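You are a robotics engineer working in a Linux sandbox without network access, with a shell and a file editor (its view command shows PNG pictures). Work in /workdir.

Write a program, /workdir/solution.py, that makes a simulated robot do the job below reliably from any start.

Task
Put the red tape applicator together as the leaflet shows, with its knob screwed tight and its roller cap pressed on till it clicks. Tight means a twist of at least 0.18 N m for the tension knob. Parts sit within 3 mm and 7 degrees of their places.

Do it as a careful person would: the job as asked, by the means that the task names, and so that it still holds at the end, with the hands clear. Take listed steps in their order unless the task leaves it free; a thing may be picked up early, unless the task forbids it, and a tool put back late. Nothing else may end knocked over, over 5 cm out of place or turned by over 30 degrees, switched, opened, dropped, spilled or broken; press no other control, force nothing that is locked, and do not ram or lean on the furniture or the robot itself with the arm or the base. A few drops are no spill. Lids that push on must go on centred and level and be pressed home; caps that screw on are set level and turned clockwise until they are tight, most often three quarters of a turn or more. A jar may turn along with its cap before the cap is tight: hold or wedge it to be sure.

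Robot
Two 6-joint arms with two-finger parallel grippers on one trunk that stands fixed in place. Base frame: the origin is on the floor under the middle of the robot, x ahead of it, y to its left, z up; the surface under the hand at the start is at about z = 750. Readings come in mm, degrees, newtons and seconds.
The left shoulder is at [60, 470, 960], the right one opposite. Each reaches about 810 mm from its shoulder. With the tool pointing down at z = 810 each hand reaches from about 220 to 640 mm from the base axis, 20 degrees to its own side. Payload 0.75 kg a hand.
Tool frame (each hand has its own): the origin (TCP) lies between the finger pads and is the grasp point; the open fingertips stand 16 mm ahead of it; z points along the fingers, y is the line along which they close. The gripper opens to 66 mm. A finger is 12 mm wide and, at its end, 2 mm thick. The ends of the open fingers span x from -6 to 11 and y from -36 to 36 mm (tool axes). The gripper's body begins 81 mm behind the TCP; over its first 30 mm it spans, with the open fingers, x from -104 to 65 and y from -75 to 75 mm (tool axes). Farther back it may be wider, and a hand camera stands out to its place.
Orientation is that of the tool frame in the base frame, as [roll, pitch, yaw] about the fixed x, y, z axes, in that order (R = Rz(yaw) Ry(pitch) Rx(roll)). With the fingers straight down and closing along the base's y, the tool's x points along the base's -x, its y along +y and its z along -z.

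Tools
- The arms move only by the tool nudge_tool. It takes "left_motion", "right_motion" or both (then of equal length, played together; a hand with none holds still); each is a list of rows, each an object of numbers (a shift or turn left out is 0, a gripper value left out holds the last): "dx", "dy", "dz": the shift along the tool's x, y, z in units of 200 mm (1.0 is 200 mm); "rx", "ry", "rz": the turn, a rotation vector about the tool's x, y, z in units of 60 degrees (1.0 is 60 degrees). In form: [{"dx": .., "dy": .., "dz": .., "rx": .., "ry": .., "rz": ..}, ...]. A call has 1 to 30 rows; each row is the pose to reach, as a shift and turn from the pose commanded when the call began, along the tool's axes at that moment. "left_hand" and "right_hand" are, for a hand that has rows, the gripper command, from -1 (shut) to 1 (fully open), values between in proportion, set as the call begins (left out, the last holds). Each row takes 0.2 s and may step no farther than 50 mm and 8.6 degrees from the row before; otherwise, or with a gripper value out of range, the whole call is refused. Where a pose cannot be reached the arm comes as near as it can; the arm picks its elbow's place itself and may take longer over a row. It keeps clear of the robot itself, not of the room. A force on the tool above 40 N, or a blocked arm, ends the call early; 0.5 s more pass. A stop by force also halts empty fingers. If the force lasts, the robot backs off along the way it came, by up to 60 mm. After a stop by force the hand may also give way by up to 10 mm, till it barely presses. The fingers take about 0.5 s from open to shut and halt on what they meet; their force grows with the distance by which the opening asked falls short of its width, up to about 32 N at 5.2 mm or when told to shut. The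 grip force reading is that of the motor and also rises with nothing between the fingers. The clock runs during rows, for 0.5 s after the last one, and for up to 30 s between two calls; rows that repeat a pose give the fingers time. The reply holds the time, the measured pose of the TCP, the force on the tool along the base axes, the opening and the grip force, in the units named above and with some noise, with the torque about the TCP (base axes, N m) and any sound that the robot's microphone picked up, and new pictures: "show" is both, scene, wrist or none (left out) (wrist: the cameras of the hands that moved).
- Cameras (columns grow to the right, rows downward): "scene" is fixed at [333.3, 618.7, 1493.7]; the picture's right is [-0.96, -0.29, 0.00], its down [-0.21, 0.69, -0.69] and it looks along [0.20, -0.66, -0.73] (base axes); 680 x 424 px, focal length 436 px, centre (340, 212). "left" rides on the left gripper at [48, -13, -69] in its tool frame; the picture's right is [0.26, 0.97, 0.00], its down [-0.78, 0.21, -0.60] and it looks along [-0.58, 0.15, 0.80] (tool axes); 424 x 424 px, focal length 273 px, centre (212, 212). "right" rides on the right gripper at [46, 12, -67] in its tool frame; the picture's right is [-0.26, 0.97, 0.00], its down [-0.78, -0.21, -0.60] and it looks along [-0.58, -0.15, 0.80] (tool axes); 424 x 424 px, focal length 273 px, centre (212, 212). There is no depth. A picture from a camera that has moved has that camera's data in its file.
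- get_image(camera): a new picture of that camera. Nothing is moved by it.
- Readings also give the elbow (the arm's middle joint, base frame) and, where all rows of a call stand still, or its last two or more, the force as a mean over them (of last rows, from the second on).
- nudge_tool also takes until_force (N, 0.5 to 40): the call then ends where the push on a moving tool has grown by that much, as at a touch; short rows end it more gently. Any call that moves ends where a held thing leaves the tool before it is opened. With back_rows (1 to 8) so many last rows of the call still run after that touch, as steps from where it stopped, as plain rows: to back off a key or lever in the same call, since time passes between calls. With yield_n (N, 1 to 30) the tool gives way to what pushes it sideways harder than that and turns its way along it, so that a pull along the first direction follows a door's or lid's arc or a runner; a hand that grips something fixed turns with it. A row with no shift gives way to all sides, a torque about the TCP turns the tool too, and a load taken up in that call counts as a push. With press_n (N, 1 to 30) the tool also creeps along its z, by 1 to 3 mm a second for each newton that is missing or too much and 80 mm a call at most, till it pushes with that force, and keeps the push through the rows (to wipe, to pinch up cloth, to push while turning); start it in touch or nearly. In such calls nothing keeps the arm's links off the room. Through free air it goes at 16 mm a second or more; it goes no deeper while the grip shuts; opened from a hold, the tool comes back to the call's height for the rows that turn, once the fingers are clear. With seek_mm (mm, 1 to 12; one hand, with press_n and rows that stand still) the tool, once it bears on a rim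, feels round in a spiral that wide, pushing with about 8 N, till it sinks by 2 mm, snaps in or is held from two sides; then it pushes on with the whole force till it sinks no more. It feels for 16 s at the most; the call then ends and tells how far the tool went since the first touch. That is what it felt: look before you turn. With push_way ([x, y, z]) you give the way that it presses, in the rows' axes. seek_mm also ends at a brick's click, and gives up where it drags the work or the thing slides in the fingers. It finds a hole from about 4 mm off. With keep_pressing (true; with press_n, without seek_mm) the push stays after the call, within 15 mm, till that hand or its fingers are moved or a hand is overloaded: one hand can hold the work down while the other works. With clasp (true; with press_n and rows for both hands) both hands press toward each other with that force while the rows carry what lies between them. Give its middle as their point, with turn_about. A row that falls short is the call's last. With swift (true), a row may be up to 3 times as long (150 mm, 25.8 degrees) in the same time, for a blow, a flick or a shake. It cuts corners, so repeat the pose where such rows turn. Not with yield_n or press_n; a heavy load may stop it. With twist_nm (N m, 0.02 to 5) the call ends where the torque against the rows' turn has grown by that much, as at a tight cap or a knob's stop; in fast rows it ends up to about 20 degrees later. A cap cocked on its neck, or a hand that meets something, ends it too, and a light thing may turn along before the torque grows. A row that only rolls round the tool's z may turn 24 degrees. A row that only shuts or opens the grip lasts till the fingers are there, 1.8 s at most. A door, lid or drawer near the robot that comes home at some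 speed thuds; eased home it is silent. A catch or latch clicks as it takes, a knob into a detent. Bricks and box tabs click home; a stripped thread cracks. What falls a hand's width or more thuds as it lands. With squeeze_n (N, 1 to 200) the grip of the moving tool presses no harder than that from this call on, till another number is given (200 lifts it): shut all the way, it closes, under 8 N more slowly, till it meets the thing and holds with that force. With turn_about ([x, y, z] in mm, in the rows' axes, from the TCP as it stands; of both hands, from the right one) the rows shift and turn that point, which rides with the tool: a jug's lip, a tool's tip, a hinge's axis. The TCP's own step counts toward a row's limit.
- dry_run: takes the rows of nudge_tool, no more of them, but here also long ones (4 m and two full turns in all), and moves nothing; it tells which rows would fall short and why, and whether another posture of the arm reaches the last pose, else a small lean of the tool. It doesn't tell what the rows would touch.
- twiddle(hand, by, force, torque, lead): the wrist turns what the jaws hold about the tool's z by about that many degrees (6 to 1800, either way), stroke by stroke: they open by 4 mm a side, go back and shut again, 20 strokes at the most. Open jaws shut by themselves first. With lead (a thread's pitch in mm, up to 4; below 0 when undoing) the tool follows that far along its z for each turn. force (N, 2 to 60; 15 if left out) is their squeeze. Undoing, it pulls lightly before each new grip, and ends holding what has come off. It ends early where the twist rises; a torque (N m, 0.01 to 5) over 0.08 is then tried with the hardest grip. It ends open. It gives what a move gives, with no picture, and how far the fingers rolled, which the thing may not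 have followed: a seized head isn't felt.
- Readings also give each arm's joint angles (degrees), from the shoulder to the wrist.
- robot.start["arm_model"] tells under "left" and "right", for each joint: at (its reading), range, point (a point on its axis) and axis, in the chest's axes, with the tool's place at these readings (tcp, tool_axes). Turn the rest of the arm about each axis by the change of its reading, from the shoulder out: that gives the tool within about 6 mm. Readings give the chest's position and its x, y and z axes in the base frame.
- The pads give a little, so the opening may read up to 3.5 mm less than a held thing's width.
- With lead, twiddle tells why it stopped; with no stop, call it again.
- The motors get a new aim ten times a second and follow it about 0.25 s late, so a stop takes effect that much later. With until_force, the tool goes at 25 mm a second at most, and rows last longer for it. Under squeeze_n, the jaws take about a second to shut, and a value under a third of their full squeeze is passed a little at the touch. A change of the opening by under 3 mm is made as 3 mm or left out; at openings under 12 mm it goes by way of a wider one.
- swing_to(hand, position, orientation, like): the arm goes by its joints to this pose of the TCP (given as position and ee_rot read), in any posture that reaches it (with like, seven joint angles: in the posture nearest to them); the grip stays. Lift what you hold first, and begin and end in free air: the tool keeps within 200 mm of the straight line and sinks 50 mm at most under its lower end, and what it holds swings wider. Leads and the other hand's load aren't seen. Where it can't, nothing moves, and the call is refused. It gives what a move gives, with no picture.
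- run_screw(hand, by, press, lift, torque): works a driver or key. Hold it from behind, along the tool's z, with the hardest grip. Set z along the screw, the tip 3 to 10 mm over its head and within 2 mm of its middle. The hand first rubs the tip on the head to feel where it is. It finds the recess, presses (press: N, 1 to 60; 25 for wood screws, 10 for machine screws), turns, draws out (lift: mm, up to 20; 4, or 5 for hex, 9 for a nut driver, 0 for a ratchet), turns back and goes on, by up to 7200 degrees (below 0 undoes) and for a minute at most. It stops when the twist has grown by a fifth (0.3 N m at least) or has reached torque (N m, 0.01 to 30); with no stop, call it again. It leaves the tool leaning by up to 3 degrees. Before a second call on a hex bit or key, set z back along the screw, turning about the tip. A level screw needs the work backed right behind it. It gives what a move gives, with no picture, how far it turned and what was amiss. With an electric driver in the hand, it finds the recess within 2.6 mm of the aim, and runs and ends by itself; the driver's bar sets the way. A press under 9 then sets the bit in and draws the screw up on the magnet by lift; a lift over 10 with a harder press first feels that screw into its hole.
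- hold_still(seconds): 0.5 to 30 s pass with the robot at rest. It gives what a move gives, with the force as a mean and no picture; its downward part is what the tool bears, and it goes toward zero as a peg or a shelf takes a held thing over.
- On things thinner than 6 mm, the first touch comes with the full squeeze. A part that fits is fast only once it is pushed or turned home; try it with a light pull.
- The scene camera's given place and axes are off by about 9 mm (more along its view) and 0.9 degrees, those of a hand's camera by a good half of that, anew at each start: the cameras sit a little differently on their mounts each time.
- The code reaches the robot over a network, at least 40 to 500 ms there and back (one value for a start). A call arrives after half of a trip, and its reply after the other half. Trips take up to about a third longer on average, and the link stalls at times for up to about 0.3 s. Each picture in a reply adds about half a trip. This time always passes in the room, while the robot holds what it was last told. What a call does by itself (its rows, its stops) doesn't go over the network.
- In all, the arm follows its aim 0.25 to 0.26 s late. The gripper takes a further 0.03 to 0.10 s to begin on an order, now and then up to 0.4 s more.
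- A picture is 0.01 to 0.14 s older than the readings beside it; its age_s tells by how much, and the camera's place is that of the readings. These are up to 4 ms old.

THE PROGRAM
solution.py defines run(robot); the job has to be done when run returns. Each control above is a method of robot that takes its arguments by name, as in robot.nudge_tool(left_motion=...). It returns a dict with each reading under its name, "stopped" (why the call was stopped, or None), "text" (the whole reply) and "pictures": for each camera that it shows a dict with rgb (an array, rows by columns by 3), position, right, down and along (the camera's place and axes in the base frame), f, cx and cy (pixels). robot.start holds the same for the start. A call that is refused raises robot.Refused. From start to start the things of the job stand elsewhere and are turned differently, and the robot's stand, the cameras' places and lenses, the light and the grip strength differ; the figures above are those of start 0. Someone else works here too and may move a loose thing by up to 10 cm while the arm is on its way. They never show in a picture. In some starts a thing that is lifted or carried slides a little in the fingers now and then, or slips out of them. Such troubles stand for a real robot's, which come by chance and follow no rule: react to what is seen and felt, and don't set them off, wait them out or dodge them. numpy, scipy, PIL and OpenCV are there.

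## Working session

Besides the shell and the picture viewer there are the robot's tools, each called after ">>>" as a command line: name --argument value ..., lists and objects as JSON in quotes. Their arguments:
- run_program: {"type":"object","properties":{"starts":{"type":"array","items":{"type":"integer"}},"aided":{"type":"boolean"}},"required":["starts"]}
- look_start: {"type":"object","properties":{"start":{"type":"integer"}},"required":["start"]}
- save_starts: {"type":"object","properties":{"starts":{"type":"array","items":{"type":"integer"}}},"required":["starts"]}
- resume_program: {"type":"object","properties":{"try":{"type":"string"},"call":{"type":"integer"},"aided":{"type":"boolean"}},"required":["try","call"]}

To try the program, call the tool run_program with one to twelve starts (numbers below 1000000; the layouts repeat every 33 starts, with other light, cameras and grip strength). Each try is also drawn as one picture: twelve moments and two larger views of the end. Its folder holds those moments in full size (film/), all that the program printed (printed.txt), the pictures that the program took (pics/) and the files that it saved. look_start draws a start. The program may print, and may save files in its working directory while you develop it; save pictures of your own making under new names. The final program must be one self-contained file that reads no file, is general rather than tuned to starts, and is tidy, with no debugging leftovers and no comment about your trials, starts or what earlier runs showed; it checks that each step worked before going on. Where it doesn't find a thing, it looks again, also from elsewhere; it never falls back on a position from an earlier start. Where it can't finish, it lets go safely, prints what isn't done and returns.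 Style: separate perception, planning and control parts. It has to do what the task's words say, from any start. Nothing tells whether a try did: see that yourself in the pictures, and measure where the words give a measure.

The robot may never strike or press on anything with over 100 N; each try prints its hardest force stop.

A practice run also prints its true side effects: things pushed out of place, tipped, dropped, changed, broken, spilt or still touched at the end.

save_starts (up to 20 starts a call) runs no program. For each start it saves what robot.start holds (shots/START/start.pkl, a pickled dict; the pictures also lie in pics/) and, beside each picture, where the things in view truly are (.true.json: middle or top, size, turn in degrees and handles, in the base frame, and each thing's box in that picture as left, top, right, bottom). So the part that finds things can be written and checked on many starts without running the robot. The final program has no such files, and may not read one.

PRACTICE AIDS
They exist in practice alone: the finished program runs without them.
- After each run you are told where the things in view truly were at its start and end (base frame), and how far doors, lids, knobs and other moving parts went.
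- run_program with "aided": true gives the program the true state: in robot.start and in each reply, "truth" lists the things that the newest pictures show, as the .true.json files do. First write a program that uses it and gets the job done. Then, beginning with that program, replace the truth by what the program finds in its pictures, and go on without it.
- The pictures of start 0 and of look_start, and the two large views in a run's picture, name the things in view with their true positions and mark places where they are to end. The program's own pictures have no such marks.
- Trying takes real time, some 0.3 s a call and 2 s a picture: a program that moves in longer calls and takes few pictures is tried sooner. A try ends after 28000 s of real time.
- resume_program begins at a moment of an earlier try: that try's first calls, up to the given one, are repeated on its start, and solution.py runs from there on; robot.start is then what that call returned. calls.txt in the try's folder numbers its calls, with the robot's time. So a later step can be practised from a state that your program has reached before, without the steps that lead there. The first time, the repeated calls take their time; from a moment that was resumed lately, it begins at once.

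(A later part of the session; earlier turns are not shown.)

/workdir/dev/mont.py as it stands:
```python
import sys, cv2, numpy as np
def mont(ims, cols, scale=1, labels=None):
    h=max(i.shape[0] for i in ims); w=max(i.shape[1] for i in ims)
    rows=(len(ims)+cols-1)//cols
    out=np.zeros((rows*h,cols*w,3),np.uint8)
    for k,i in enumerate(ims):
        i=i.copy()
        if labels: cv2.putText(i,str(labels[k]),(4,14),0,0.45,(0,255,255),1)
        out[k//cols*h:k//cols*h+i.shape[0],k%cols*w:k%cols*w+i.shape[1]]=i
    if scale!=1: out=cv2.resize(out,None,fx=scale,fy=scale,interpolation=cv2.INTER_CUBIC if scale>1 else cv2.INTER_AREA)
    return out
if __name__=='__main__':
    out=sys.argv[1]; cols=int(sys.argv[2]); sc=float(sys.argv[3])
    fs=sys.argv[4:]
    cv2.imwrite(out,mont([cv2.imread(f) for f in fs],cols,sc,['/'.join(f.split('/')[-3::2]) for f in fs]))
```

```bash
cd /workdir; cat > dev/stats.py <<'E'
import json,pickle,numpy as np,glob
def truth(s):
    T={}
    for c in ('left','right','scene'):
        for t in json.load(open(f'shots/{s}/pics/000_{c}.true.json'))['things']: T[t['name']]=t
    return T
if __name__=='__main__':
  names=['applicator board','applicator frame','brake ring','tape hub','parcel tape','pressure collar','tension knob','press roller','roller cap','tear bar','palm grip','slotted holder']
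  for s in range(40):
    T=truth(s); d=pickle.load(open(f'shots/{s}/start.pkl','rb'))
    print(s,' '.join('%s(%s)'%(n.split()[-1][:4],'%d,%d,%d'%(*T[n]['centre'][:2],T[n]['yaw']) if n in T else '-') for n in names), 'z',T['applicator board']['foot_top_z'],[n for n in T if n not in names])
  for n in names:
    print(n,set((tuple(truth(s)[n]['size']),truth(s)[n]['tilt']) for s in range(40) if n in truth(s)))
  for s in range(40):
    d=pickle.load(open(f'shots/{s}/start.pkl','rb'));p=d['pictures']
    print(s,d['left_position'],d['right_position'],d['left_ee_rot'],p['scene']['position'],p['scene']['f'],p['scene']['rgb'].shape,p['left']['f'],p['right']['f'],p['left']['rgb'].shape)
E
python3 dev/stats.py
```

```text
0 boar(505,-20,-90) fram(590,-32,76) ring(393,70,36) hub(611,203,-32) tape(393,282,0) coll(440,15,-73) knob(485,65,125) roll(423,-209,-177) cap(567,-332,1) bar(563,-255,-90) grip(610,-175,-130) hold(565,-255,-90) z [750.0, 758.0] []
1 boar(405,62,-91) fram(482,56,64) ring(475,323,-15) hub(554,225,54) tape(276,309,-154) coll(396,234,63) knob(266,196,-112) roll(277,-95,112) cap(294,-226,59) bar(461,-174,-91) grip(416,-105,-23) hold(463,-174,-91) z [750.0, 758.0] []
2 boar(405,-70,-90) fram(446,-76,-90) ring(332,114,91) hub(546,113,175) tape(365,279,33) coll(282,53,164) knob(355,-70,21) roll(531,-298,159) cap(431,-196,126) bar(463,-305,-90) grip(542,-232,88) hold(465,-305,-90) z [750.0, 758.0] ['flat cup carton first short base flap', 'flat cup carton second long base flap', 'used tissue carton first short base flap', 'used tissue carton second long base flap']
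3 boar(355,30,-90) fram(396,24,-90) ring(250,228,-56) hub(400,200,-90) tape(343,361,19) coll(284,77,-34) knob(513,19,113) roll(358,-255,80) cap(303,-148,-117) bar(413,-205,-90) grip(250,-196,77) hold(415,-205,-90) z [750.0, 758.0] ['applicator leaflet', 'flat cup carton first short base flap', 'marker pen', 'used tissue carton first short base flap']
4 boar(417,-13,-91) fram(522,-1,8) ring(297,55,60) hub(424,190,174) tape(440,338,168) coll(297,205,-34) knob(322,138,147) roll(329,-168,-5) cap(527,-323,141) bar(469,-250,-91) grip(539,-206,-93) hold(471,-250,-91) z [750.0, 758.0] ['flat cup carton first short base flap', 'used tissue carton first short base flap', 'applicator leaflet', 'flat tea carton first short base flap']
5 boar(405,-20,-90) fram(506,-49,92) ring(492,246,-42) hub(461,129,61) tape(309,328,-161) coll(410,37,165) knob(265,209,51) roll(297,-231,60) cap(410,-150,-156) bar(463,-255,-90) grip(340,-129,-34) hold(465,-255,-90) z [750.0, 758.0] []
6 boar(461,104,-91) fram(564,107,159) ring(339,347,-152) hub(463,270,3) tape(451,402,-15) coll(569,346,-43) knob(403,86,24) roll(395,-98,-82) cap(354,-52,-154) bar(514,-132,-91) grip(427,-157,36) hold(515,-132,-91) z [750.0, 758.0] []
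7 boar(410,-27,-91) fram(467,-15,100) ring(377,126,45) hub(552,159,-17) tape(373,280,-133) coll(303,111,65) knob(318,-6,112) roll(351,-325,117) cap(456,-332,-4) bar(465,-263,-91) grip(300,-141,130) hold(466,-263,-91) z [750.0, 758.0] ['applicator leaflet']
8 boar(505,-70,-90) fram(617,-57,61) ring(450,44,-47) hub(459,-49,113) tape(419,192,-127) coll(544,197,-37) knob(377,83,-69) roll(615,-381,128) cap(531,-234,80) bar(563,-305,-90) grip(459,-235,-102) hold(565,-305,-90) z [750.0, 758.0] []
9 boar(405,80,-90) fram(446,74,-90) ring(277,219,-153) hub(523,249,-69) tape(345,343,158) coll(320,128,-54) knob(333,67,-161) roll(415,-47,-167) cap(330,-113,-103) bar(463,-155,-90) grip(397,-228,12) hold(465,-155,-90) z [750.0, 758.0] []
10 boar(368,50,-90) fram(418,52,85) ring(283,237,81) hub(503,233,-76) tape(294,411,-49) coll(342,224,47) knob(323,78,149) roll(503,-107,27) cap(311,-244,110) bar(426,-185,-90) grip(312,-138,-141) hold(428,-185,-90) z [750.0, 758.0] ['applicator leaflet', 'flat cup carton first short base flap', 'used tissue carton first short base flap']
11 boar(405,30,-90) fram(481,-22,-4) ring(494,98,30) hub(335,251,-2) tape(352,386,-61) coll(484,313,-116) knob(347,82,-151) roll(508,-134,-7) cap(287,-135,-19) bar(-) grip(347,-176,8) hold(465,-205,-90) z [750.0, 758.0] []
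12 boar(511,46,-90) fram(558,52,87) ring(463,102,-58) hub(558,216,-90) tape(432,297,99) coll(638,255,132) knob(448,41,-167) roll(644,-103,144) cap(487,-180,-87) bar(568,-189,-90) grip(584,-275,4) hold(570,-189,-90) z [750.0, 758.0] []
13 boar(452,-91,-90) fram(407,-66,-2) ring(583,91,-165) hub(336,83,-148) tape(491,204,159) coll(601,34,178) knob(582,-46,-178) roll(377,-359,83) cap(324,-249,-132) bar(510,-326,-90) grip(438,-346,-32) hold(511,-326,-90) z [750.0, 758.0] []
14 boar(505,80,-90) fram(620,103,-29) ring(455,58,98) hub(512,254,-82) tape(447,443,-13) coll(541,403,-89) knob(378,295,-86) roll(411,-150,-150) cap(642,-87,151) bar(563,-155,-90) grip(495,-41,-79) hold(565,-155,-90) z [750.0, 758.0] ['marker pen']
15 boar(418,32,-91) fram(518,62,170) ring(304,184,128) hub(540,252,-174) tape(368,310,-91) coll(308,43,-165) knob(404,196,-77) roll(540,-85,40) cap(449,-282,-73) bar(472,-204,-91) grip(324,-260,126) hold(473,-204,-91) z [750.0, 758.0] []
16 boar(457,-75,-90) fram(560,-52,-174) ring(324,19,171) hub(539,166,17) tape(402,278,39) coll(436,-65,-27) knob(357,-61,101) roll(603,-284,78) cap(328,-233,162) bar(515,-310,-90) grip(587,-199,-175) hold(517,-310,-90) z [750.0, 758.0] []
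17 boar(405,-70,-90) fram(423,-58,-69) ring(453,217,-157) hub(493,129,71) tape(313,195,-35) coll(293,-24,-99) knob(363,78,118) roll(385,-310,-133) cap(534,-178,-62) bar(-) grip(290,-301,146) hold(465,-305,-90) z [750.0, 758.0] ['applicator leaflet']
18 boar(405,-70,-90) fram(510,-81,-142) ring(266,58,155) hub(445,231,-27) tape(295,265,-61) coll(409,47,-146) knob(355,1,32) roll(345,-325,130) cap(418,-363,-90) bar(463,-305,-90) grip(506,-395,-80) hold(465,-305,-90) z [750.0, 758.0] ['marker pen', 'applicator leaflet', 'new tape roll']
19 boar(405,130,-90) fram(446,124,-90) ring(561,170,-154) hub(439,301,44) tape(401,472,39) coll(365,119,-55) knob(270,309,142) roll(309,-192,-168) cap(443,13,18) bar(463,-105,-90) grip(325,-99,-63) hold(465,-105,-90) z [750.0, 758.0] []
20 boar(368,61,-88) fram(474,89,0) ring(286,72,133) hub(385,248,18) tape(289,387,-144) coll(317,149,-55) knob(231,187,-158) roll(521,-186,-105) cap(471,-41,170) bar(434,-172,-88) grip(286,-120,-77) hold(436,-172,-88) z [750.0, 758.0] ['applicator leaflet', 'marker pen']
21 boar(505,30,-90) fram(606,42,122) ring(626,185,67) hub(605,271,13) tape(465,305,-90) coll(374,343,-23) knob(382,99,-122) roll(423,-88,102) cap(435,-197,-65) bar(563,-205,-90) grip(455,-273,170) hold(565,-205,-90) z [750.0, 758.0] []
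22 boar(405,80,-90) fram(446,74,-90) ring(545,142,-116) hub(368,243,167) tape(464,368,178) coll(361,45,14) knob(454,276,5) roll(521,-173,31) cap(306,-180,83) bar(463,-155,-90) grip(303,-67,40) hold(465,-155,-90) z [750.0, 758.0] ['marker pen', 'applicator leaflet', 'new tape roll']
23 boar(455,115,-91) fram(511,120,157) ring(373,298,-109) hub(593,307,-151) tape(431,426,78) coll(321,399,-54) knob(430,236,-87) roll(580,-118,28) cap(351,-188,-143) bar(511,-121,-91) grip(462,-19,-110) hold(513,-121,-91) z [750.0, 758.0] ['marker pen']
24 boar(456,32,-91) fram(383,-21,-1) ring(345,159,-114) hub(458,109,11) tape(352,360,-39) coll(612,44,-98) knob(586,95,-72) roll(485,-272,-109) cap(335,-123,33) bar(511,-203,-91) grip(385,-172,-77) hold(513,-203,-91) z [750.0, 758.0] []
25 boar(405,130,-90) fram(446,124,-90) ring(279,204,60) hub(489,317,17) tape(361,427,-102) coll(-) knob(358,116,154) roll(554,-111,60) cap(352,-166,-71) bar(463,-105,-90) grip(547,-27,91) hold(465,-105,-90) z [750.0, 758.0] ['applicator leaflet']
26 boar(455,80,-90) fram(555,69,-158) ring(335,184,-179) hub(551,227,115) tape(386,441,179) coll(380,186,-180) knob(351,80,-33) roll(437,-176,178) cap(377,-81,81) bar(513,-155,-90) grip(517,-50,178) hold(515,-155,-90) z [750.0, 758.0] []
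27 boar(405,-21,-90) fram(502,-1,-91) ring(288,167,2) hub(266,2,98) tape(332,293,36) coll(497,248,172) knob(392,-4,65) roll(383,-136,13) cap(493,-315,-165) bar(463,-256,-90) grip(347,-337,-51) hold(464,-256,-90) z [750.0, 758.0] ['applicator leaflet', 'marker pen', 'flat cup carton first short base flap']
28 boar(505,30,-90) fram(613,48,-29) ring(367,243,-125) hub(621,227,132) tape(466,274,105) coll(379,83,-90) knob(474,88,64) roll(378,-78,82) cap(424,-177,107) bar(563,-205,-90) grip(668,-194,157) hold(565,-205,-90) z [750.0, 758.0] []
29 boar(459,-70,-91) fram(505,-62,-124) ring(322,-15,-86) hub(593,112,148) tape(386,293,-123) coll(461,131,133) knob(323,76,27) roll(358,-299,174) cap(371,-257,67) bar(515,-305,-91) grip(548,-384,49) hold(516,-305,-91) z [750.0, 758.0] []
30 boar(455,80,-90) fram(510,148,148) ring(329,265,60) hub(538,294,-90) tape(387,404,141) coll(337,169,-137) knob(375,87,50) roll(583,-72,57) cap(417,-227,15) bar(513,-155,-90) grip(361,-190,85) hold(515,-155,-90) z [750.0, 758.0] ['marker pen', 'applicator leaflet']
31 boar(455,130,-90) fram(499,118,159) ring(539,383,-85) hub(557,260,-166) tape(395,375,92) coll(338,253,119) knob(323,127,162) roll(450,-100,132) cap(382,-26,12) bar(513,-105,-90) grip(325,-78,159) hold(515,-105,-90) z [750.0, 758.0] []
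32 boar(425,107,-88) fram(470,96,97) ring(301,178,3) hub(418,272,-32) tape(300,421,-164) coll(465,384,62) knob(310,93,105) roll(584,-91,134) cap(390,-29,-28) bar(491,-126,-88) grip(357,-203,-137) hold(492,-126,-88) z [750.0, 758.0] []
33 boar(505,-20,-90) fram(590,-32,76) ring(393,70,36) hub(611,203,-32) tape(393,282,0) coll(440,15,-73) knob(485,65,125) roll(423,-209,-177) cap(567,-332,1) bar(563,-255,-90) grip(610,-175,-130) hold(-) z [750.0, 758.0] []
34 boar(405,62,-91) fram(482,56,64) ring(475,323,-15) hub(554,225,54) tape(276,309,-154) coll(396,234,63) knob(266,196,-112) roll(277,-95,112) cap(294,-226,59) bar(461,-174,-91) grip(416,-105,-23) hold(463,-174,-91) z [750.0, 758.0] ['applicator leaflet']
35 boar(405,-70,-90) fram(446,-76,-90) ring(332,114,91) hub(546,113,175) tape(365,279,33) coll(282,53,164) knob(355,-70,21) roll(531,-298,159) cap(431,-196,126) bar(463,-305,-90) grip(542,-232,88) hold(465,-305,-90) z [750.0, 758.0] []
36 boar(355,30,-90) fram(396,24,-90) ring(250,228,-56) hub(400,200,-90) tape(343,361,19) coll(284,77,-34) knob(513,19,113) roll(358,-255,80) cap(303,-148,-117) bar(413,-205,-90) grip(250,-196,77) hold(415,-205,-90) z [750.0, 758.0] ['applicator leaflet']
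37 boar(417,-13,-91) fram(522,-1,8) ring(297,55,60) hub(424,190,174) tape(439,339,168) coll(297,205,-34) knob(322,138,147) roll(329,-168,-5) cap(527,-323,141) bar(469,-249,-91) grip(539,-206,-93) hold(471,-249,-91) z [750.0, 758.0] ['marker pen']
38 boar(405,-20,-90) fram(506,-49,92) ring(492,246,-42) hub(461,129,61) tape(309,328,-161) coll(410,37,165) knob(265,209,51) roll(297,-231,60) cap(410,-150,-156) bar(463,-255,-90) grip(340,-129,-34) hold(465,-255,-90) z [750.0, 758.0] []
39 boar(461,104,-91) fram(564,107,159) ring(339,347,-152) hub(463,270,3) tape(451,402,-15) coll(569,346,-43) knob(403,86,24) roll(395,-98,-82) cap(354,-52,-154) bar(514,-132,-91) grip(427,-157,36) hold(515,-132,-91) z [750.0, 758.0] []
applicator board {((800.0, 330.0, 8.0), 0)}
applicator frame {((170.0, 102.0, 83.0), 0)}
brake ring {((32.0, 30.0, 8.0), 0)}
tape hub {((86.0, 82.0, 53.0), 0)}
parcel tape {((101.0, 101.0, 48.0), 0)}
pressure collar {((26.0, 25.0, 8.0), 0)}
tension knob {((32.0, 30.0, 16.0), 0)}
press roller {((22.0, 21.0, 54.0), 0)}
roller cap {((15.0, 15.0, 14.0), 0)}
tear bar {((20.0, 3.0, 60.0), 3)}
palm grip {((70.0, 13.0, 42.0), 0)}
slotted holder {((70.0, 50.0, 20.0), 0)}
0 [331.9, 120.4, 999.2] [325.6, -136.9, 1000.7] [179.0, -0.8, 179.7] [ 333.3  618.7 1493.7] 435.7 (424, 680, 3) 273.2 273.2 (424, 424, 3)
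1 [337.9, 246.9, 1089.1] [349.3, -44.3, 1015.7] [179.3, -0.9, 179.8] [ 245.5  704.4 1444.7] 544.1 (424, 680, 3) 273.2 273.2 (424, 424, 3)
2 [338.9, 100.3, 1021.8] [437.8, -313.0, 1032.5] [179.0, -0.8, 179.9] [  37.9  -86.8 1703.5] 482.8 (424, 680, 3) 273.2 273.2 (424, 424, 3)
3 [371.1, 191.6, 1009.8] [338.6, -96.8, 973.3] [179.1, -0.9, 179.8] [ 280.2  822.1 1343.3] 540.0 (424, 680, 3) 273.2 273.2 (424, 424, 3)
4 [306.9, 177.2, 1089.3] [390.7, -144.1, 974.4] [179.2, -0.7, 179.8] [-155.7 -476.4 1943.4] 582.5 (424, 680, 3) 273.2 273.2 (424, 424, 3)
5 [314.7, 161.9, 1035.2] [329.3, -127.8, 1000.8] [179.0, -0.8, 179.8] [ 226.6 -554.1 1471.8] 531.9 (424, 680, 3) 273.2 273.2 (424, 424, 3)
6 [324.4, 264.2, 1088.1] [344.5, -69.3, 973.7] [179.3, -0.9, 179.9] [ 296.5  753.4 1423. ] 440.0 (424, 680, 3) 273.2 273.2 (424, 424, 3)
7 [334.5, 113.5, 975.3] [272.1, -97.0, 1089.5] [179.0, -0.8, 179.8] [  20.8 -684.7 1883.5] 582.5 (424, 680, 3) 273.2 273.2 (424, 424, 3)
8 [276.8, 84.3, 1052.5] [408.1, -252.8, 1002.5] [178.9, -0.6, 179.8] [ 401.8  567.7 1503.4] 445.5 (424, 680, 3) 273.2 273.2 (424, 424, 3)
9 [310.2, 170.1, 1050.0] [345.2, -66.1, 1012.5] [179.2, -0.8, 179.8] [ 130.8  797.1 1353.2] 582.5 (424, 680, 3) 273.2 273.2 (424, 424, 3)
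10 [347.6, 232.6, 1085.9] [348.2, -47.6, 1004.8] [179.3, -0.9, 179.8] [ 167.6  130.7 1770.8] 550.0 (424, 680, 3) 273.2 273.2 (424, 424, 3)
11 [305.4, 178.9, 1079.1] [346.6, -54.4, 973.6] [179.1, -0.8, 179.8] [ 183.2  629.2 1554.1] 403.8 (424, 680, 3) 273.2 273.2 (424, 424, 3)
12 [316.1, 159.8, 1079.7] [389.5, -147.9, 975.2] [179.0, -0.8, 179.8] [ 111.   676.9 1830.6] 582.5 (424, 680, 3) 273.2 273.2 (424, 424, 3)
13 [331.7, 123.2, 1049.2] [370.5, -191.4, 1029.3] [179.0, -0.8, 179.8] [ 375.5  713.7 1386.9] 534.0 (424, 680, 3) 273.2 273.2 (424, 424, 3)
14 [399.6, 322.4, 1000.5] [347.6, -50.3, 994.4] [179.5, -1.1, 179.9] [ 238.1 -485.5 1352.7] 487.4 (424, 680, 3) 273.2 273.2 (424, 424, 3)
15 [261.8, 124.8, 1070.7] [339.9, -91.9, 1011.2] [178.9, -0.5, 179.8] [ 369.3 -612.4 1441.8] 471.2 (424, 680, 3) 273.2 273.2 (424, 424, 3)
16 [346.8, 64.7, 1010.4] [413.4, -301.9, 1023.9] [179.0, -0.8, 179.7] [ 324.7 -713.1 1383.4] 582.5 (424, 680, 3) 273.2 273.2 (424, 424, 3)
17 [338.0, 102.5, 1009.2] [322.2, -144.1, 1009.7] [178.9, -0.8, 179.7] [-691.8 1235.7 2218.6] 582.5 (424, 680, 3) 273.2 273.2 (424, 424, 3)
18 [389.9, 147.3, 974.9] [314.9, -161.1, 1053.3] [179.1, -0.9, 179.6] [ 237.7  -86.  1806.3] 582.5 (424, 680, 3) 273.2 273.2 (424, 424, 3)
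19 [310.5, 351.6, 1024.8] [348.3, -48.0, 1028.3] [179.5, -0.9, 179.9] [-113.6 -357.3 1411.9] 514.7 (424, 680, 3) 273.2 273.2 (424, 424, 3)
20 [402.1, 288.2, 1047.8] [285.3, -36.3, 1040.5] [179.4, -1.1, 179.9] [ 267.2 1159.4 1515.2] 582.5 (424, 680, 3) 273.2 273.2 (424, 424, 3)
21 [358.5, 215.4, 1009.3] [346.4, -58.3, 973.4] [179.2, -0.9, 179.9] [ 179.8 -440.2 1648.1] 492.4 (424, 680, 3) 273.2 273.2 (424, 424, 3)
22 [457.2, 355.1, 1002.2] [344.1, -74.1, 973.2] [179.7, -1.1, 179.8] [  51.1 -156.4 2005.6] 582.5 (424, 680, 3) 273.2 273.2 (424, 424, 3)
23 [364.6, 378.4, 1035.6] [350.9, -5.3, 972.7] [179.7, -1.0, 179.9] [-225.6 -388.1 1858.9] 582.5 (424, 680, 3) 273.2 273.2 (424, 424, 3)
24 [315.3, 161.5, 1053.4] [316.8, -156.6, 1056.9] [179.0, -0.8, 179.8] [ -78.7  614.8 1922.9] 582.5 (424, 680, 3) 273.2 273.2 (424, 424, 3)
25 [339.0, 317.0, 1011.5] [281.9, -59.1, 1058.0] [179.5, -1.0, 179.9] [  58.2 1009.4 2252.1] 582.5 (424, 680, 3) 273.2 273.2 (424, 424, 3)
26 [367.9, 198.4, 1038.5] [333.4, -113.7, 1021.4] [179.2, -1.0, 179.8] [  98.6  793.  1368.1] 471.1 (424, 680, 3) 273.2 273.2 (424, 424, 3)
27 [384.0, 162.5, 975.0] [377.9, -175.7, 1000.7] [179.1, -1.0, 179.8] [  14.7 -421.5 1643.2] 582.5 (424, 680, 3) 273.2 273.2 (424, 424, 3)
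28 [312.5, 165.6, 1065.2] [340.1, -88.8, 974.3] [179.2, -0.8, 179.9] [ 321.1  783.  1368.9] 548.5 (424, 680, 3) 273.2 273.2 (424, 424, 3)
29 [320.3, 150.3, 1038.7] [324.6, -139.1, 1038.1] [179.0, -0.8, 179.8] [  27.5  578.  1915.2] 581.2 (424, 680, 3) 273.2 273.2 (424, 424, 3)
30 [403.4, 296.8, 999.5] [344.3, -72.4, 1022.0] [179.4, -1.1, 180.0] [  44.1 -281.4 1618.9] 509.3 (424, 680, 3) 273.2 273.2 (424, 424, 3)
31 [311.7, 280.1, 1074.4] [287.1, -20.7, 1057.6] [179.3, -0.8, -180.0] [ 271.8  833.1 1417.5] 523.7 (424, 680, 3) 273.2 273.2 (424, 424, 3)
32 [322.2, 267.4, 1086.8] [287.4, -13.7, 1039.0] [179.4, -1.0, 179.9] [  94.7 1086.1 1606.9] 582.5 (424, 680, 3) 273.2 273.2 (424, 424, 3)
33 [273.5, 95.1, 1078.6] [322.8, -720.0, 1033.4] [179.0, -0.5, 179.8] [ 118.5 -644.6 1757.5] 582.5 (424, 680, 3) 273.2 273.2 (424, 424, 3)
34 [350.5, 227.5, 999.1] [280.1, -70.0, 1061.7] [179.3, -0.9, 179.8] [  44.8  690.4 1352.2] 568.9 (424, 680, 3) 273.2 273.2 (424, 424, 3)
35 [330.3, 126.3, 1044.4] [362.3, -206.9, 1003.3] [179.1, -0.8, 179.8] [-424.1  684.  2134.9] 582.5 (424, 680, 3) 273.2 273.2 (424, 424, 3)
36 [320.9, 148.8, 1026.3] [262.2, -121.9, 1075.6] [179.0, -0.8, 179.8] [-192.  -319.7 1480.2] 577.5 (424, 680, 3) 273.2 273.2 (424, 424, 3)
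37 [356.5, 218.6, 1062.6] [277.8, -78.3, 1056.7] [179.4, -0.9, 179.7] [ 184.  -124.3 1794.2] 582.5 (424, 680, 3) 273.2 273.2 (424, 424, 3)
38 [266.8, 113.7, 1063.0] [273.7, -93.6, 1053.7] [178.9, -0.6, 179.7] [ 171.1  721.1 1387.5] 441.4 (424, 680, 3) 273.2 273.2 (424, 424, 3)
39 [351.7, 226.4, 1041.8] [347.5, -56.4, 1023.0] [179.2, -1.0, 179.9] [ -61.9 1351.3 1751.6] 582.5 (424, 680, 3) 273.2 273.2 (424, 424, 3)
```

View /workdir/runs/003_start2/pics/000_scene.png

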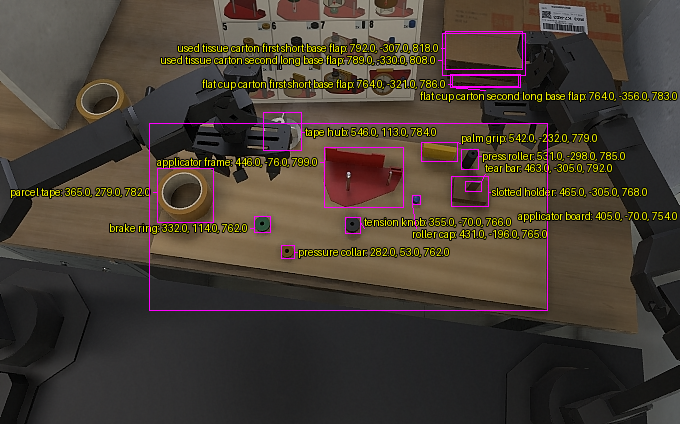

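```bash
cd /workdir; cat > solution.py <<'E'
import numpy as np, os, pickle, sys
from scipy.spatial.transform import Rotation as Rot
CAM={'left':(np.array([48,-13,-69.]),np.array([[0.26,0.97,0],[-0.78,0.21,-0.6],[-0.58,0.15,0.8]]).T),
     'right':(np.array([46,12,-67.]),np.array([[-0.26,0.97,0],[-0.78,-0.21,-0.6],[-0.58,-0.15,0.8]]).T)}
class B:
    def __init__(s,r): s.r=r; s.last=r.start; s.log=[]
    def pose(s,h): return np.array(s.last[h+'_position']),Rot.from_euler('xyz',s.last[h+'_ee_rot'],degrees=True).as_matrix()
    def goto(s,h,p,R,show='none',step=30,**k):
        p0,R0=s.pose(h); d=R0.T@(np.array(p)-p0); rv=Rot.from_matrix(R0.T@R).as_rotvec(degrees=True)
        n=int(max(1,np.ceil(np.linalg.norm(d)/step),np.ceil(np.linalg.norm(rv)/8)))
        rows=[dict(zip(('dx','dy','dz','rx','ry','rz'),map(float,np.r_[d/200,rv/60]*(i+1)/n))) for i in range(n)]
        rows+= [rows[-1]]*2
        s.last=s.r.nudge_tool(**{h+'_motion':rows},show=show,**k)
        p1,R1=s.pose(h)
        print(h,'t',s.last['t'],'err',(p1-p).round(1),Rot.from_matrix(R1@R.T).as_rotvec(degrees=True).round(1),s.last['stopped'],s.last[h+'_wrist_force'])
        s.log.append(s.last)
        return s.last
def down(yaw=0,pitch=0):
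    return Rot.from_euler('z',yaw,degrees=True).as_matrix()@Rot.from_euler('y',-pitch,degrees=True).as_matrix()@np.diag([-1.,1,-1])
def run(robot):
    print(os.getcwd(),os.listdir('.'),os.path.exists('/workdir/dev'),sys.version, os.cpu_count())
    print([a for a in dir(robot) if not a.startswith('_')])
    b=B(robot)
    T={t['name']:t for t in robot.start['truth']} if isinstance(robot.start['truth'],list) else robot.start['truth']
    print(T)
    b.goto('right',[330,-330,1000],down())
    for p,yaw,pi in [([560,60,1000],0,15),([640,60,1000],0,20),([660,130,1010],-8,25),([660,0,1010],-8,25),([640,130,930],-8,25),([640,0,930],-8,25)]:
        r=b.goto('left',p,down(yaw,pi),show='wrist',left_hand=1)
    print(r['text'])
    pickle.dump(b.log,open('log.pkl','wb'))
E
```

```text
(no output)
```

>>> run_program --starts '[0]' --aided true

```text
start 0: the program ran to its end; ended at 13 s after 7 calls; force stops 0; side effects: none; picture: runs/004_start0/film.png
truly, at the start (base frame, mm): applicator frame middle [590.0, -32.0, 799.0], turned 76.0 degrees; brake ring middle [393.0, 70.0, 762.0], turned 36.0 degrees; tape hub middle [611.0, 203.0, 784.0], turned -32.0 degrees; parcel tape middle [393.0, 282.0, 782.0], turned 0.0 degrees; pressure collar middle [440.0, 15.0, 762.0], turned -73.0 degrees; press roller middle [423.0, -209.0, 785.0], turned -177.0 degrees; tear bar middle [563.0, -255.0, 792.0], turned -90.0 degrees; palm grip middle [610.0, -175.0, 779.0], turned -130.0 degrees; tension knob middle [485.0, 65.0, 766.0], turned 125.0 degrees; roller cap middle [567.0, -332.0, 765.0], turned 1.0 degrees; applicator board middle [505.0, -20.0, 754.0], turned -90.0 degrees; slotted holder middle [565.0, -255.0, 768.0], turned -90.0 degrees
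truly, at the end (base frame, mm): applicator frame middle [590.0, -32.0, 799.0], turned 76.0 degrees; brake ring middle [393.0, 70.0, 762.0], turned 36.0 degrees; tape hub middle [611.0, 203.0, 784.0], turned -32.0 degrees; parcel tape middle [393.0, 282.0, 782.0], turned 0.0 degrees; pressure collar middle [440.0, 15.0, 762.0], turned -73.0 degrees; press roller middle [423.0, -209.0, 785.0], turned -177.0 degrees; tear bar middle [563.0, -255.0, 792.0], turned -90.0 degrees; palm grip middle [610.0, -175.0, 779.0], turned -130.0 degrees; tension knob middle [485.0, 65.0, 766.0], turned 125.0 degrees; roller cap middle [567.0, -332.0, 765.0], turned 1.0 degrees; applicator board middle [505.0, -20.0, 754.0], turned -90.0 degrees; applicator leaflet middle [855.0, 91.0, 883.0], turned -92.0 degrees; slotted holder middle [565.0, -255.0, 768.0], turned -90.0 degrees
'press roller': {'name': 'press roller', 'centre': [423.0, -209.0, 785.0], 'size': [22.0, 21.0, 54.0], 'yaw': -177.0, 'tilt': 0, 'foot_top_z': [758.0, 812.0]}, 'tear bar': {'name': 'tear bar', 'centre': [563.0, -255.0, 792.0], 'size': [20.0, 3.0, 60.0], 'yaw': -90.0, 'tilt': 3, 'foot_top_z': [762.0, 822.0]}, 'palm grip': {'name': 'palm grip', 'centre': [610.0, -175.0, 779.0], 'size': [70.0, 13.0, 42.0], 'yaw': -130.0, 'tilt': 0, 'foot_top_z': [758.0, 800.0]}, 'tension knob': {'name': 'tension knob', 'centre': [485.0, 65.0, 766.0], 'size': [32.0, 30.0, 16.0], 'yaw': 125.0, 'tilt': 0, 'foot_top_z': [758.0, 774.0]}, 'roller cap': {'name': 'roller cap', 'centre': [567.0, -332.0, 765.0], 'size': [15.0, 15.0, 14.0], 'yaw': 1.0, 'tilt': 0, 'foot_top_z': [758.0, 772.0]}, 'applicator board': {'name': 'applicator board', 'centre': [505.0, -20.0, 754.0], 'size': [800.0, 330.0, 8.0], 'yaw': -90.0, 'tilt': 0, 'foot_top_z':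 [750.0, 758.0]}, 'slotted holder': {'name': 'slotted holder', 'centre': [565.0, -255.0, 768.0], 'size': [70.0, 50.0, 20.0], 'yaw': -90.0, 'tilt': 0, 'foot_top_z': [758.0, 778.0]}}
right t 2.6 err [-2.   1.1  2.6] [ 0.2  0.2 -0. ] None [8.4, 5.1, 1.9]
left t 4.9 err [-70.2  19.7   0. ] [ 0.3  5.3 -0.1] None [-7.2, 6.7, -1.4]
left t 6.2 err [-148.3   18.    -6.4] [ 0.6 10.5 -0.2] None [2.5, -2.6, -2.4]
left t 7.6 err [-164.4  -48.2  -13.9] [ 1.6 14.8  7.7] None [-3.2, 3.1, -0.4]
left t 9.0 err [-164.    81.4  -11.9] [ 1.4 14.7  7.7] None [-2.8, 2.8, 0.8]
left t 11.2 err [-48.4 -12.4  25.8] [0.1 4.7 2.6] None [-6.8, 5.6, 0.8]
left t 12.6 err [-47.7 116.9  26.5] [-0.   4.4  2.6] None [-2.1, 2.1, 1.6]
t: 12.6
left_position: [592.3, 116.9, 956.5]
left_ee_rot: [-179.4, 20.6, 174.8]
left_wrist_force: [-2.1, 2.1, 1.6]
left_torque: [0.0, 0.2, 0.07]
left_gripper_width: 66.1
left_grasp_force: 0.1
left_joint angles: [36.7, 59.5, 0.0, 14.5, -10.0, 88.0, 30.1]
left_elbow: [292.0, 298.2, 1061.0]
left hand out of reach, approached as far as the arm can: row 1 (row 1: the arm is stretched; short by 24.0 mm and 1.0 degrees)
right_position: [327.5, -329.6, 1001.9]
right_ee_rot: [179.8, -0.2, 179.9]
right_wrist_force: [4.8, 3.8, 0.9]
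right_torque: [-0.1, 0.06, -0.06]
right_gripper_width: 66.1
right_grasp_force: 0.1
right_joint angles: [27.5, -9.5, 0.0, 111.8, 0.3, 77.8, 27.4]
right_elbow: [67.9, -466.0, 1266.2]
left joints allow a turn about the tool's z of: [200.0, -140.0]
chest position: [0.0, 0.1, 960.2]
chest axes: [[1.0, 0.0, 0.0], [0.0, 1.0, 0.0], [0.0, 0.0, 1.0]]
```

```bash
cd /workdir; ls -R runs/004_start0 | head -60; head -c 1200 runs/004_start0/printed.txt; cat runs/004_start0/calls.txt | cut -c1-300; python3 dev/mont.py v/a.png 3 1.5 runs/004_start0/pics/00[1-9]*left.png
```

```text
runs/004_start0:
calls.txt
film
film.png
log.pkl
pics
printed.txt
solution.py

runs/004_start0/film:
00_0s.png
01_0s.png
02_6s.png
03_6s.png
04_6s.png
05_6s.png
06_13s.png
07_13s.png
08_13s.png
09_13s.png
10_13s.png
11_13s.png

runs/004_start0/pics:
000_left.json
000_left.png
000_right.json
000_right.png
000_scene.json
000_scene.png
002_left.json
002_left.png
003_left.json
003_left.png
005_left.json
005_left.png
006_left.json
006_left.png
007_left.json
007_left.png
008_left.json
008_left.png
/workdir/runs/004_start0 ['.link', 'solution.py', 'printed.txt', 'pics'] True 3.13.15 (main, Aug  5 2026, 12:25:43) [GCC 15.3.0] 2
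['Refused', 'start']
{'applicator frame': {'name': 'applicator frame', 'centre': [590.0, -32.0, 799.0], 'size': [170.0, 102.0, 83.0], 'yaw': 76.0, 'tilt': 0, 'foot_top_z': [758.0, 841.0]}, 'brake ring': {'name': 'brake ring', 'centre': [393.0, 70.0, 762.0], 'size': [32.0, 30.0, 8.0], 'yaw': 36.0, 'tilt': 0, 'foot_top_z': [758.0, 766.0]}, 'tape hub': {'name': 'tape hub', 'centre': [611.0, 203.0, 784.0], 'size': [86.0, 82.0, 53.0], 'yaw': -32.0, 'tilt': 0, 'foot_top_z': [758.0, 811.0]}, 'parcel tape': {'name': 'parcel tape', 'centre': [393.0, 282.0, 782.0], 'size': [101.0, 101.0, 48.0], 'yaw': 0.0, 'tilt': 0, 'foot_top_z': [758.0, 806.0]}, 'pressure collar': {'name': 'pressure collar', 'centre': [440.0, 15.0, 762.0], 'size': [26.0, 25.0, 8.0], 'yaw': -73.0, 'tilt': 0, 'foot_top_z': [758.0, 766.0]}, 'press roller': {'name': 'press roller', 'centre': [423.0, -209.0, 785.0], 'size': [22.0, 21.0, 54.0], 'yaw': -177.0, 'tilt': 0, 'foot_top_z': [758.0, 812.0]}, 'tear bar': {'name': 'tear bar', 'centre': [563.0, -255.0, 792.0], 'size': [20.0, 3.0, 60.0], 'yaw': 1 2.6 s nudge_tool
2 4.9 s nudge_tool
3 6.2 s nudge_tool
4 7.6 s nudge_tool
5 9.0 s nudge_tool
6 11.2 s nudge_tool
7 12.6 s nudge_tool
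```

View /workdir/v/a.png

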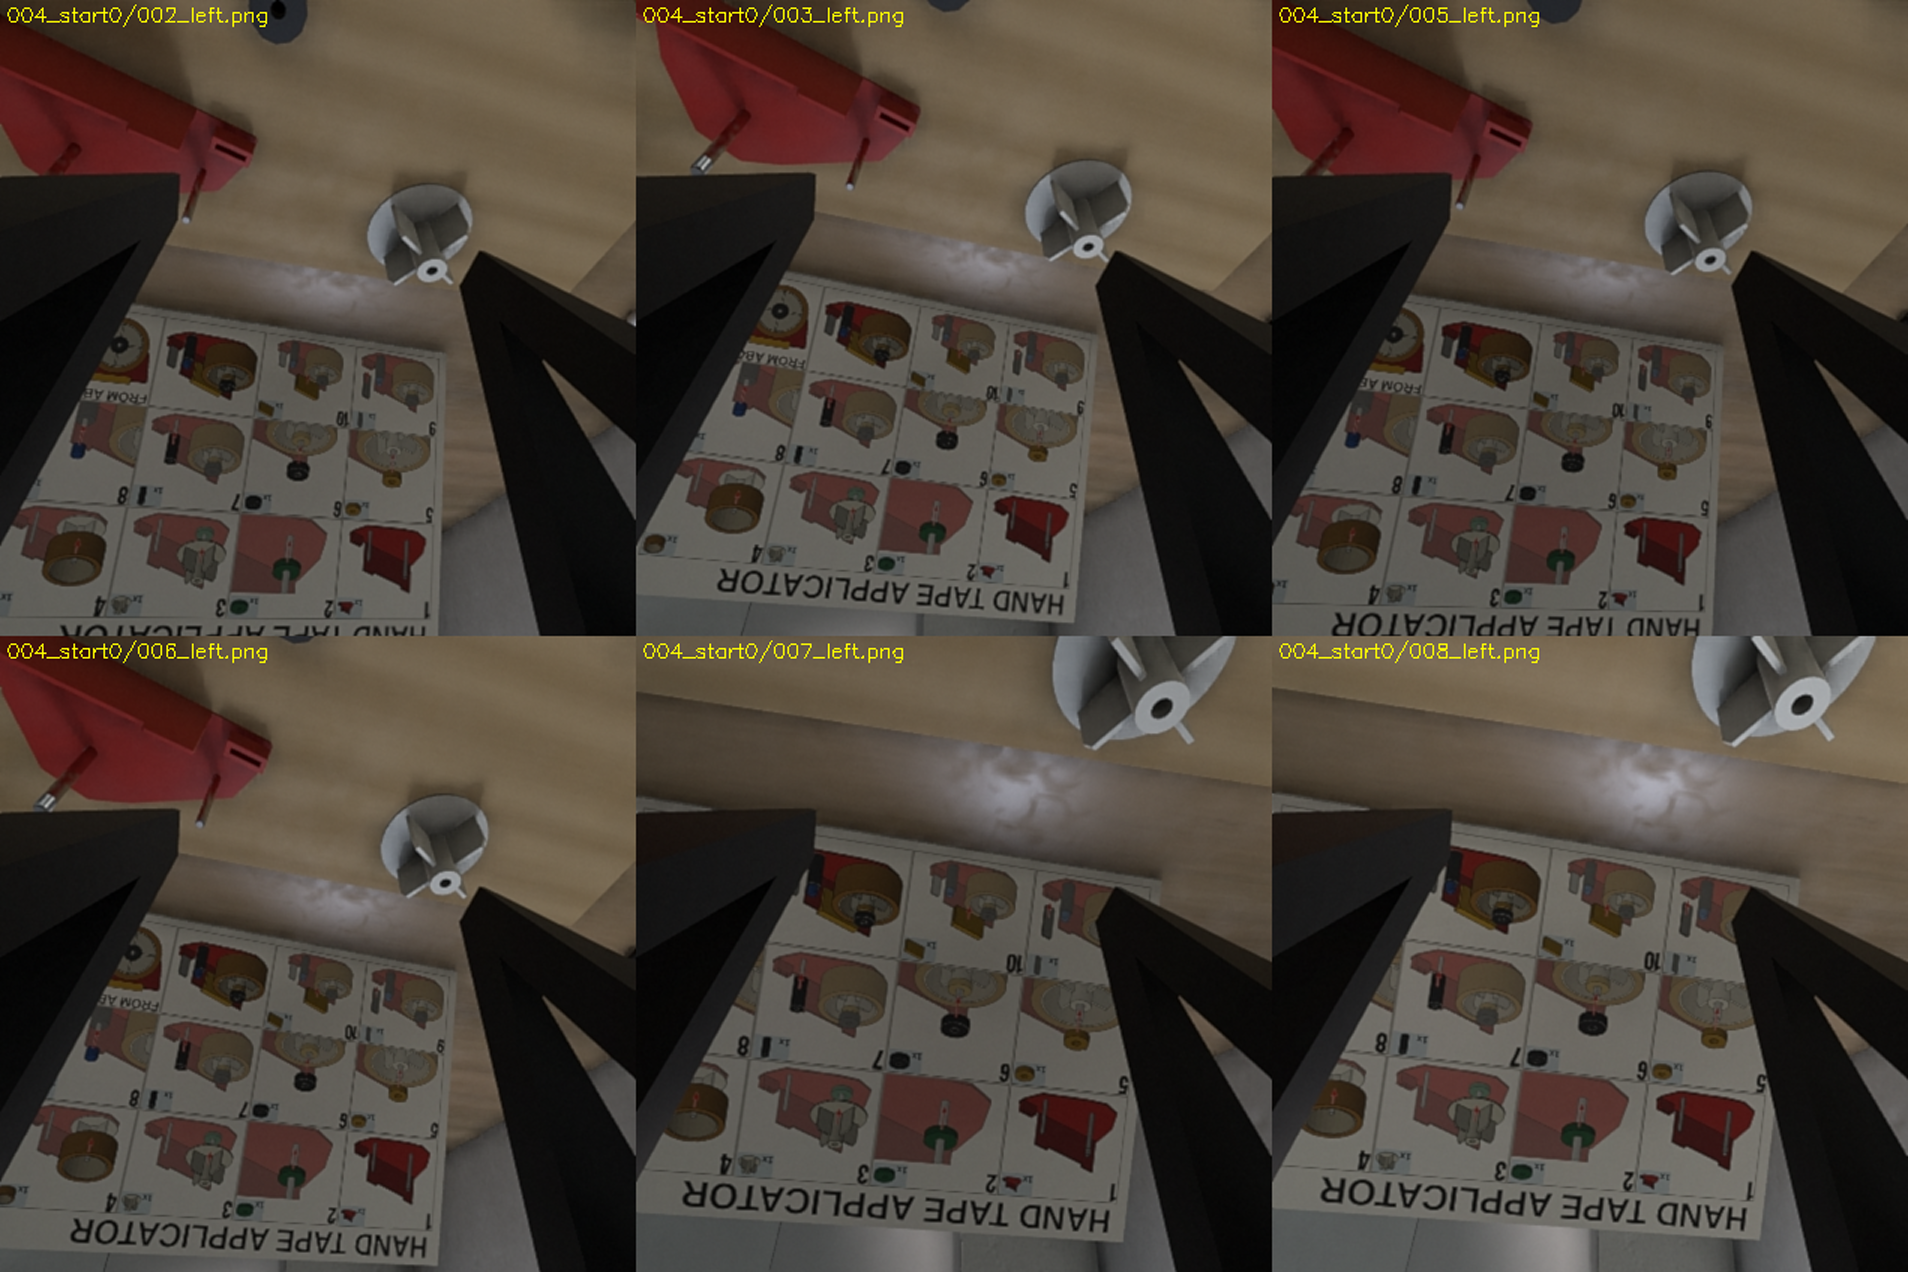

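View /workdir/runs/004_start0/film.png

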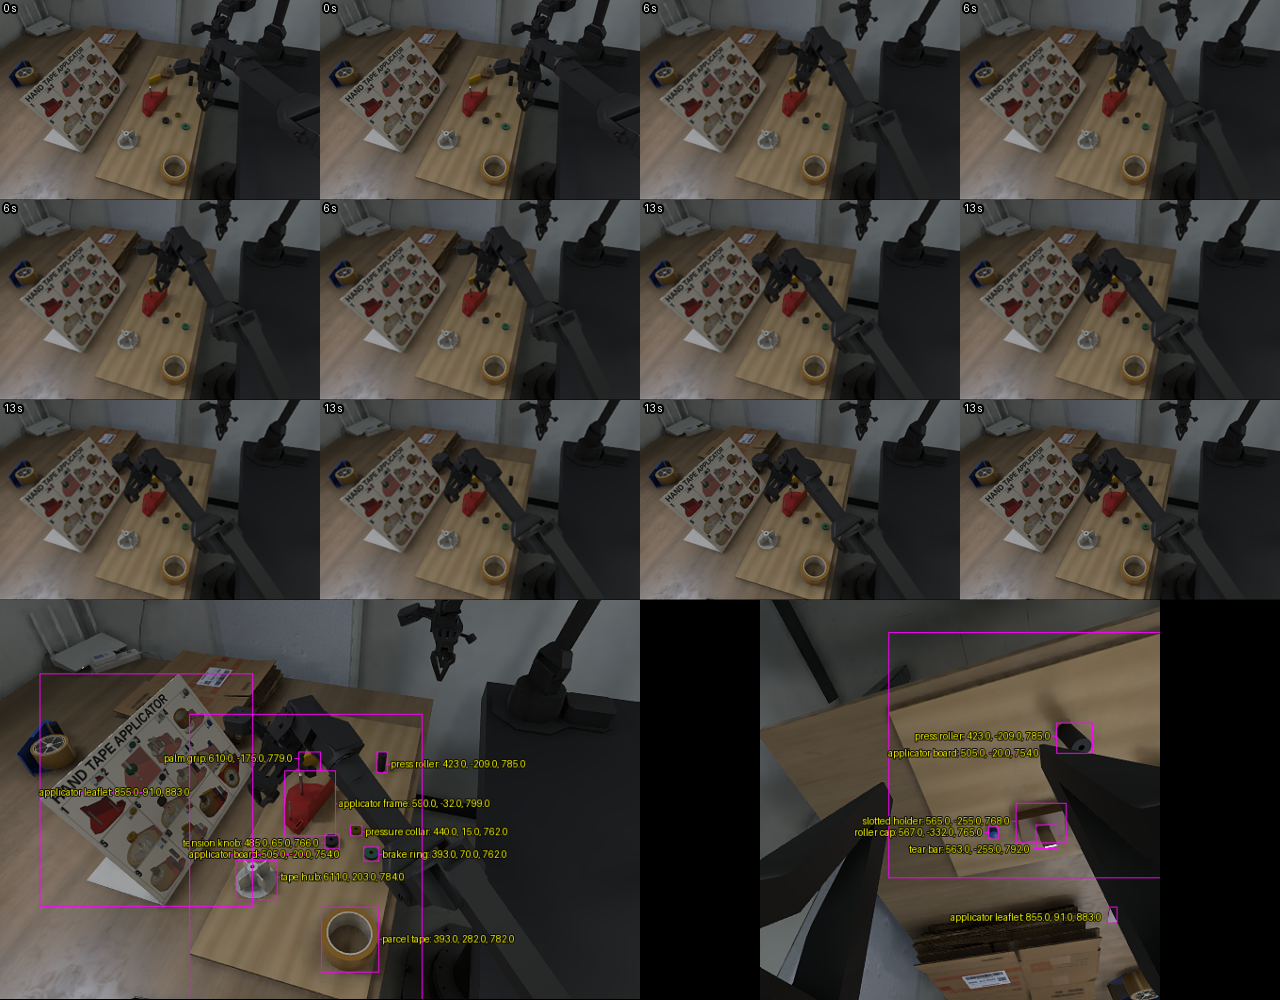

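```bash
cd /workdir; grep -o '"name": "applicator leaflet[^}]*' shots/{3,10,20,36}/pics/*.true.json; cat > dev/ex.py <<'E'
import numpy as np, os, pickle, sys
from scipy.spatial.transform import Rotation as Rot
class B:
    def __init__(s,r): s.r=r; s.last=r.start; s.log=[r.start]
    def pose(s,h): return np.array(s.last[h+'_position']),Rot.from_euler('xyz',s.last[h+'_ee_rot'],degrees=True).as_matrix()
    def goto(s,h,p,R,show='none',step=30,**k):
        while True:
            p0,R0=s.pose(h); d=R0.T@(np.array(p)-p0); rv=Rot.from_matrix(R0.T@R).as_rotvec(degrees=True)
            n=int(max(1,np.ceil(np.linalg.norm(d)/step),np.ceil(np.linalg.norm(rv)/8)))
            rows=[dict(zip(('dx','dy','dz','rx','ry','rz'),map(float,np.r_[d/200,rv/60]*(i+1)/n))) for i in range(n)]
            rows+= [rows[-1]]*2
            s.last=s.r.nudge_tool(**{h+'_motion':rows[:30]},show=show,**k)
            if len(rows)<=30: break
        p1,R1=s.pose(h)
        print(len(s.log),h,'t',s.last['t'],'err',(p1-p).round(1),Rot.from_matrix(R1@R.T).as_rotvec(degrees=True).round(1),s.last['stopped'],s.last[h+'_wrist_force'])
        s.log.append(s.last)
        return s.last
    def save(s): pickle.dump(s.log,open('log.pkl','wb'))
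def down(yaw=0,pitch=0):
    return Rot.from_euler('z',yaw,degrees=True).as_matrix()@Rot.from_euler('y',-pitch,degrees=True).as_matrix()@np.diag([-1.,1,-1])
E
cat > solution.py <<'E'
import sys; sys.path.insert(0,'/workdir/dev')
from ex import *
def run(robot):
    b=B(robot)
    b.goto('right',[330,-330,1000],down())
    b.goto('left',[450,200,980],down(0,15))
    for p,yaw,pi in [([590,230,940],-10,25),([600,170,940],-10,30),([610,110,950],-10,40),([600,50,950],-10,45),([560,210,885],-10,25),([565,130,885],-10,25),([570,60,890],-10,35),([570,30,900],-15,35)]:
        r=b.goto('left',p,down(yaw,pi),show='wrist',left_hand=1)
    b.goto('left',[450,150,950],down(0,0))
    F=np.array([396,24,0.])
    for yaw in (0,-45,-90,-135,-90,0,45,90,):
        d=np.array([np.cos(np.radians(yaw)),np.sin(np.radians(yaw)),0])
        r=b.goto('left',F+d*5+[0,0,880],down(yaw,0),show='wrist',left_hand=1)
    b.save()
E
```

```text
shots/3/pics/000_left.true.json:"name": "applicator leaflet", "centre": [686.0, 164.0, 883.0], "size": [420.0, 193.0, 265.0], "yaw": -100.0, "tilt": 0, "foot_top_z": [750.0, 1015.0], "box": [0, 193, 282, 424]
shots/3/pics/000_right.true.json:"name": "applicator leaflet", "centre": [686.0, 164.0, 883.0], "size": [420.0, 193.0, 265.0], "yaw": -100.0, "tilt": 0, "foot_top_z": [750.0, 1015.0], "box": [285, 234, 424, 424]
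shots/3/pics/000_scene.true.json:"name": "applicator leaflet", "centre": [686.0, 164.0, 883.0], "size": [420.0, 193.0, 265.0], "yaw": -100.0, "tilt": 0, "foot_top_z": [750.0, 1015.0], "box": [0, 59, 254, 363]
shots/10/pics/000_left.true.json:"name": "applicator leaflet", "centre": [674.0, 215.0, 883.0], "size": [420.0, 193.0, 265.0], "yaw": -90.0, "tilt": 0, "foot_top_z": [750.0, 1015.0], "box": [0, 192, 282, 424]
shots/10/pics/000_right.true.json:"name": "applicator leaflet", "centre": [674.0, 215.0, 883.0], "size": [420.0, 193.0, 265.0], "yaw": -90.0, "tilt": 0, "foot_top_z": [750.0, 1015.0], "box": [291, 221, 424, 424]
shots/10/pics/000_scene.true.json:"name": "applicator leaflet", "centre": [674.0, 215.0, 883.0], "size": [420.0, 193.0, 265.0], "yaw": -90.0, "tilt": 0, "foot_top_z": [750.0, 1015.0], "box": [59, 0, 344, 117]
shots/20/pics/000_left.true.json:"name": "applicator leaflet", "centre": [716.0, 185.0, 883.0], "size": [420.0, 193.0, 265.0], "yaw": -100.0, "tilt": 0, "foot_top_z": [750.0, 1015.0], "box": [0, 192, 237, 424]
shots/20/pics/000_right.true.json:"name": "applicator leaflet", "centre": [716.0, 185.0, 883.0], "size": [420.0, 193.0, 265.0], "yaw": -100.0, "tilt": 0, "foot_top_z": [750.0, 1015.0], "box": [275, 238, 424, 424]
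shots/20/pics/000_scene.true.json:"name": "applicator leaflet", "centre": [716.0, 185.0, 883.0], "size": [420.0, 193.0, 265.0], "yaw": -100.0, "tilt": 0, "foot_top_z": [750.0, 1015.0], "box": [68, 90, 266, 276]
shots/36/pics/000_left.true.json:"name": "applicator leaflet", "centre": [686.0, 164.0, 883.0], "size": [420.0, 193.0, 265.0], "yaw": -100.0, "tilt": 0, "foot_top_z": [750.0, 1015.0], "box": [0, 204, 291, 424]
shots/36/pics/000_right.true.json:"name": "applicator leaflet", "centre": [686.0, 164.0, 883.0], "size": [420.0, 193.0, 265.0], "yaw": -100.0, "tilt": 0, "foot_top_z": [750.0, 1015.0], "box": [295, 228, 424, 424]
shots/36/pics/000_scene.true.json:"name": "applicator leaflet", "centre": [686.0, 164.0, 883.0], "size": [420.0, 193.0, 265.0], "yaw": -100.0, "tilt": 0, "foot_top_z": [750.0, 1015.0], "box": [299, 0, 502, 200]
```

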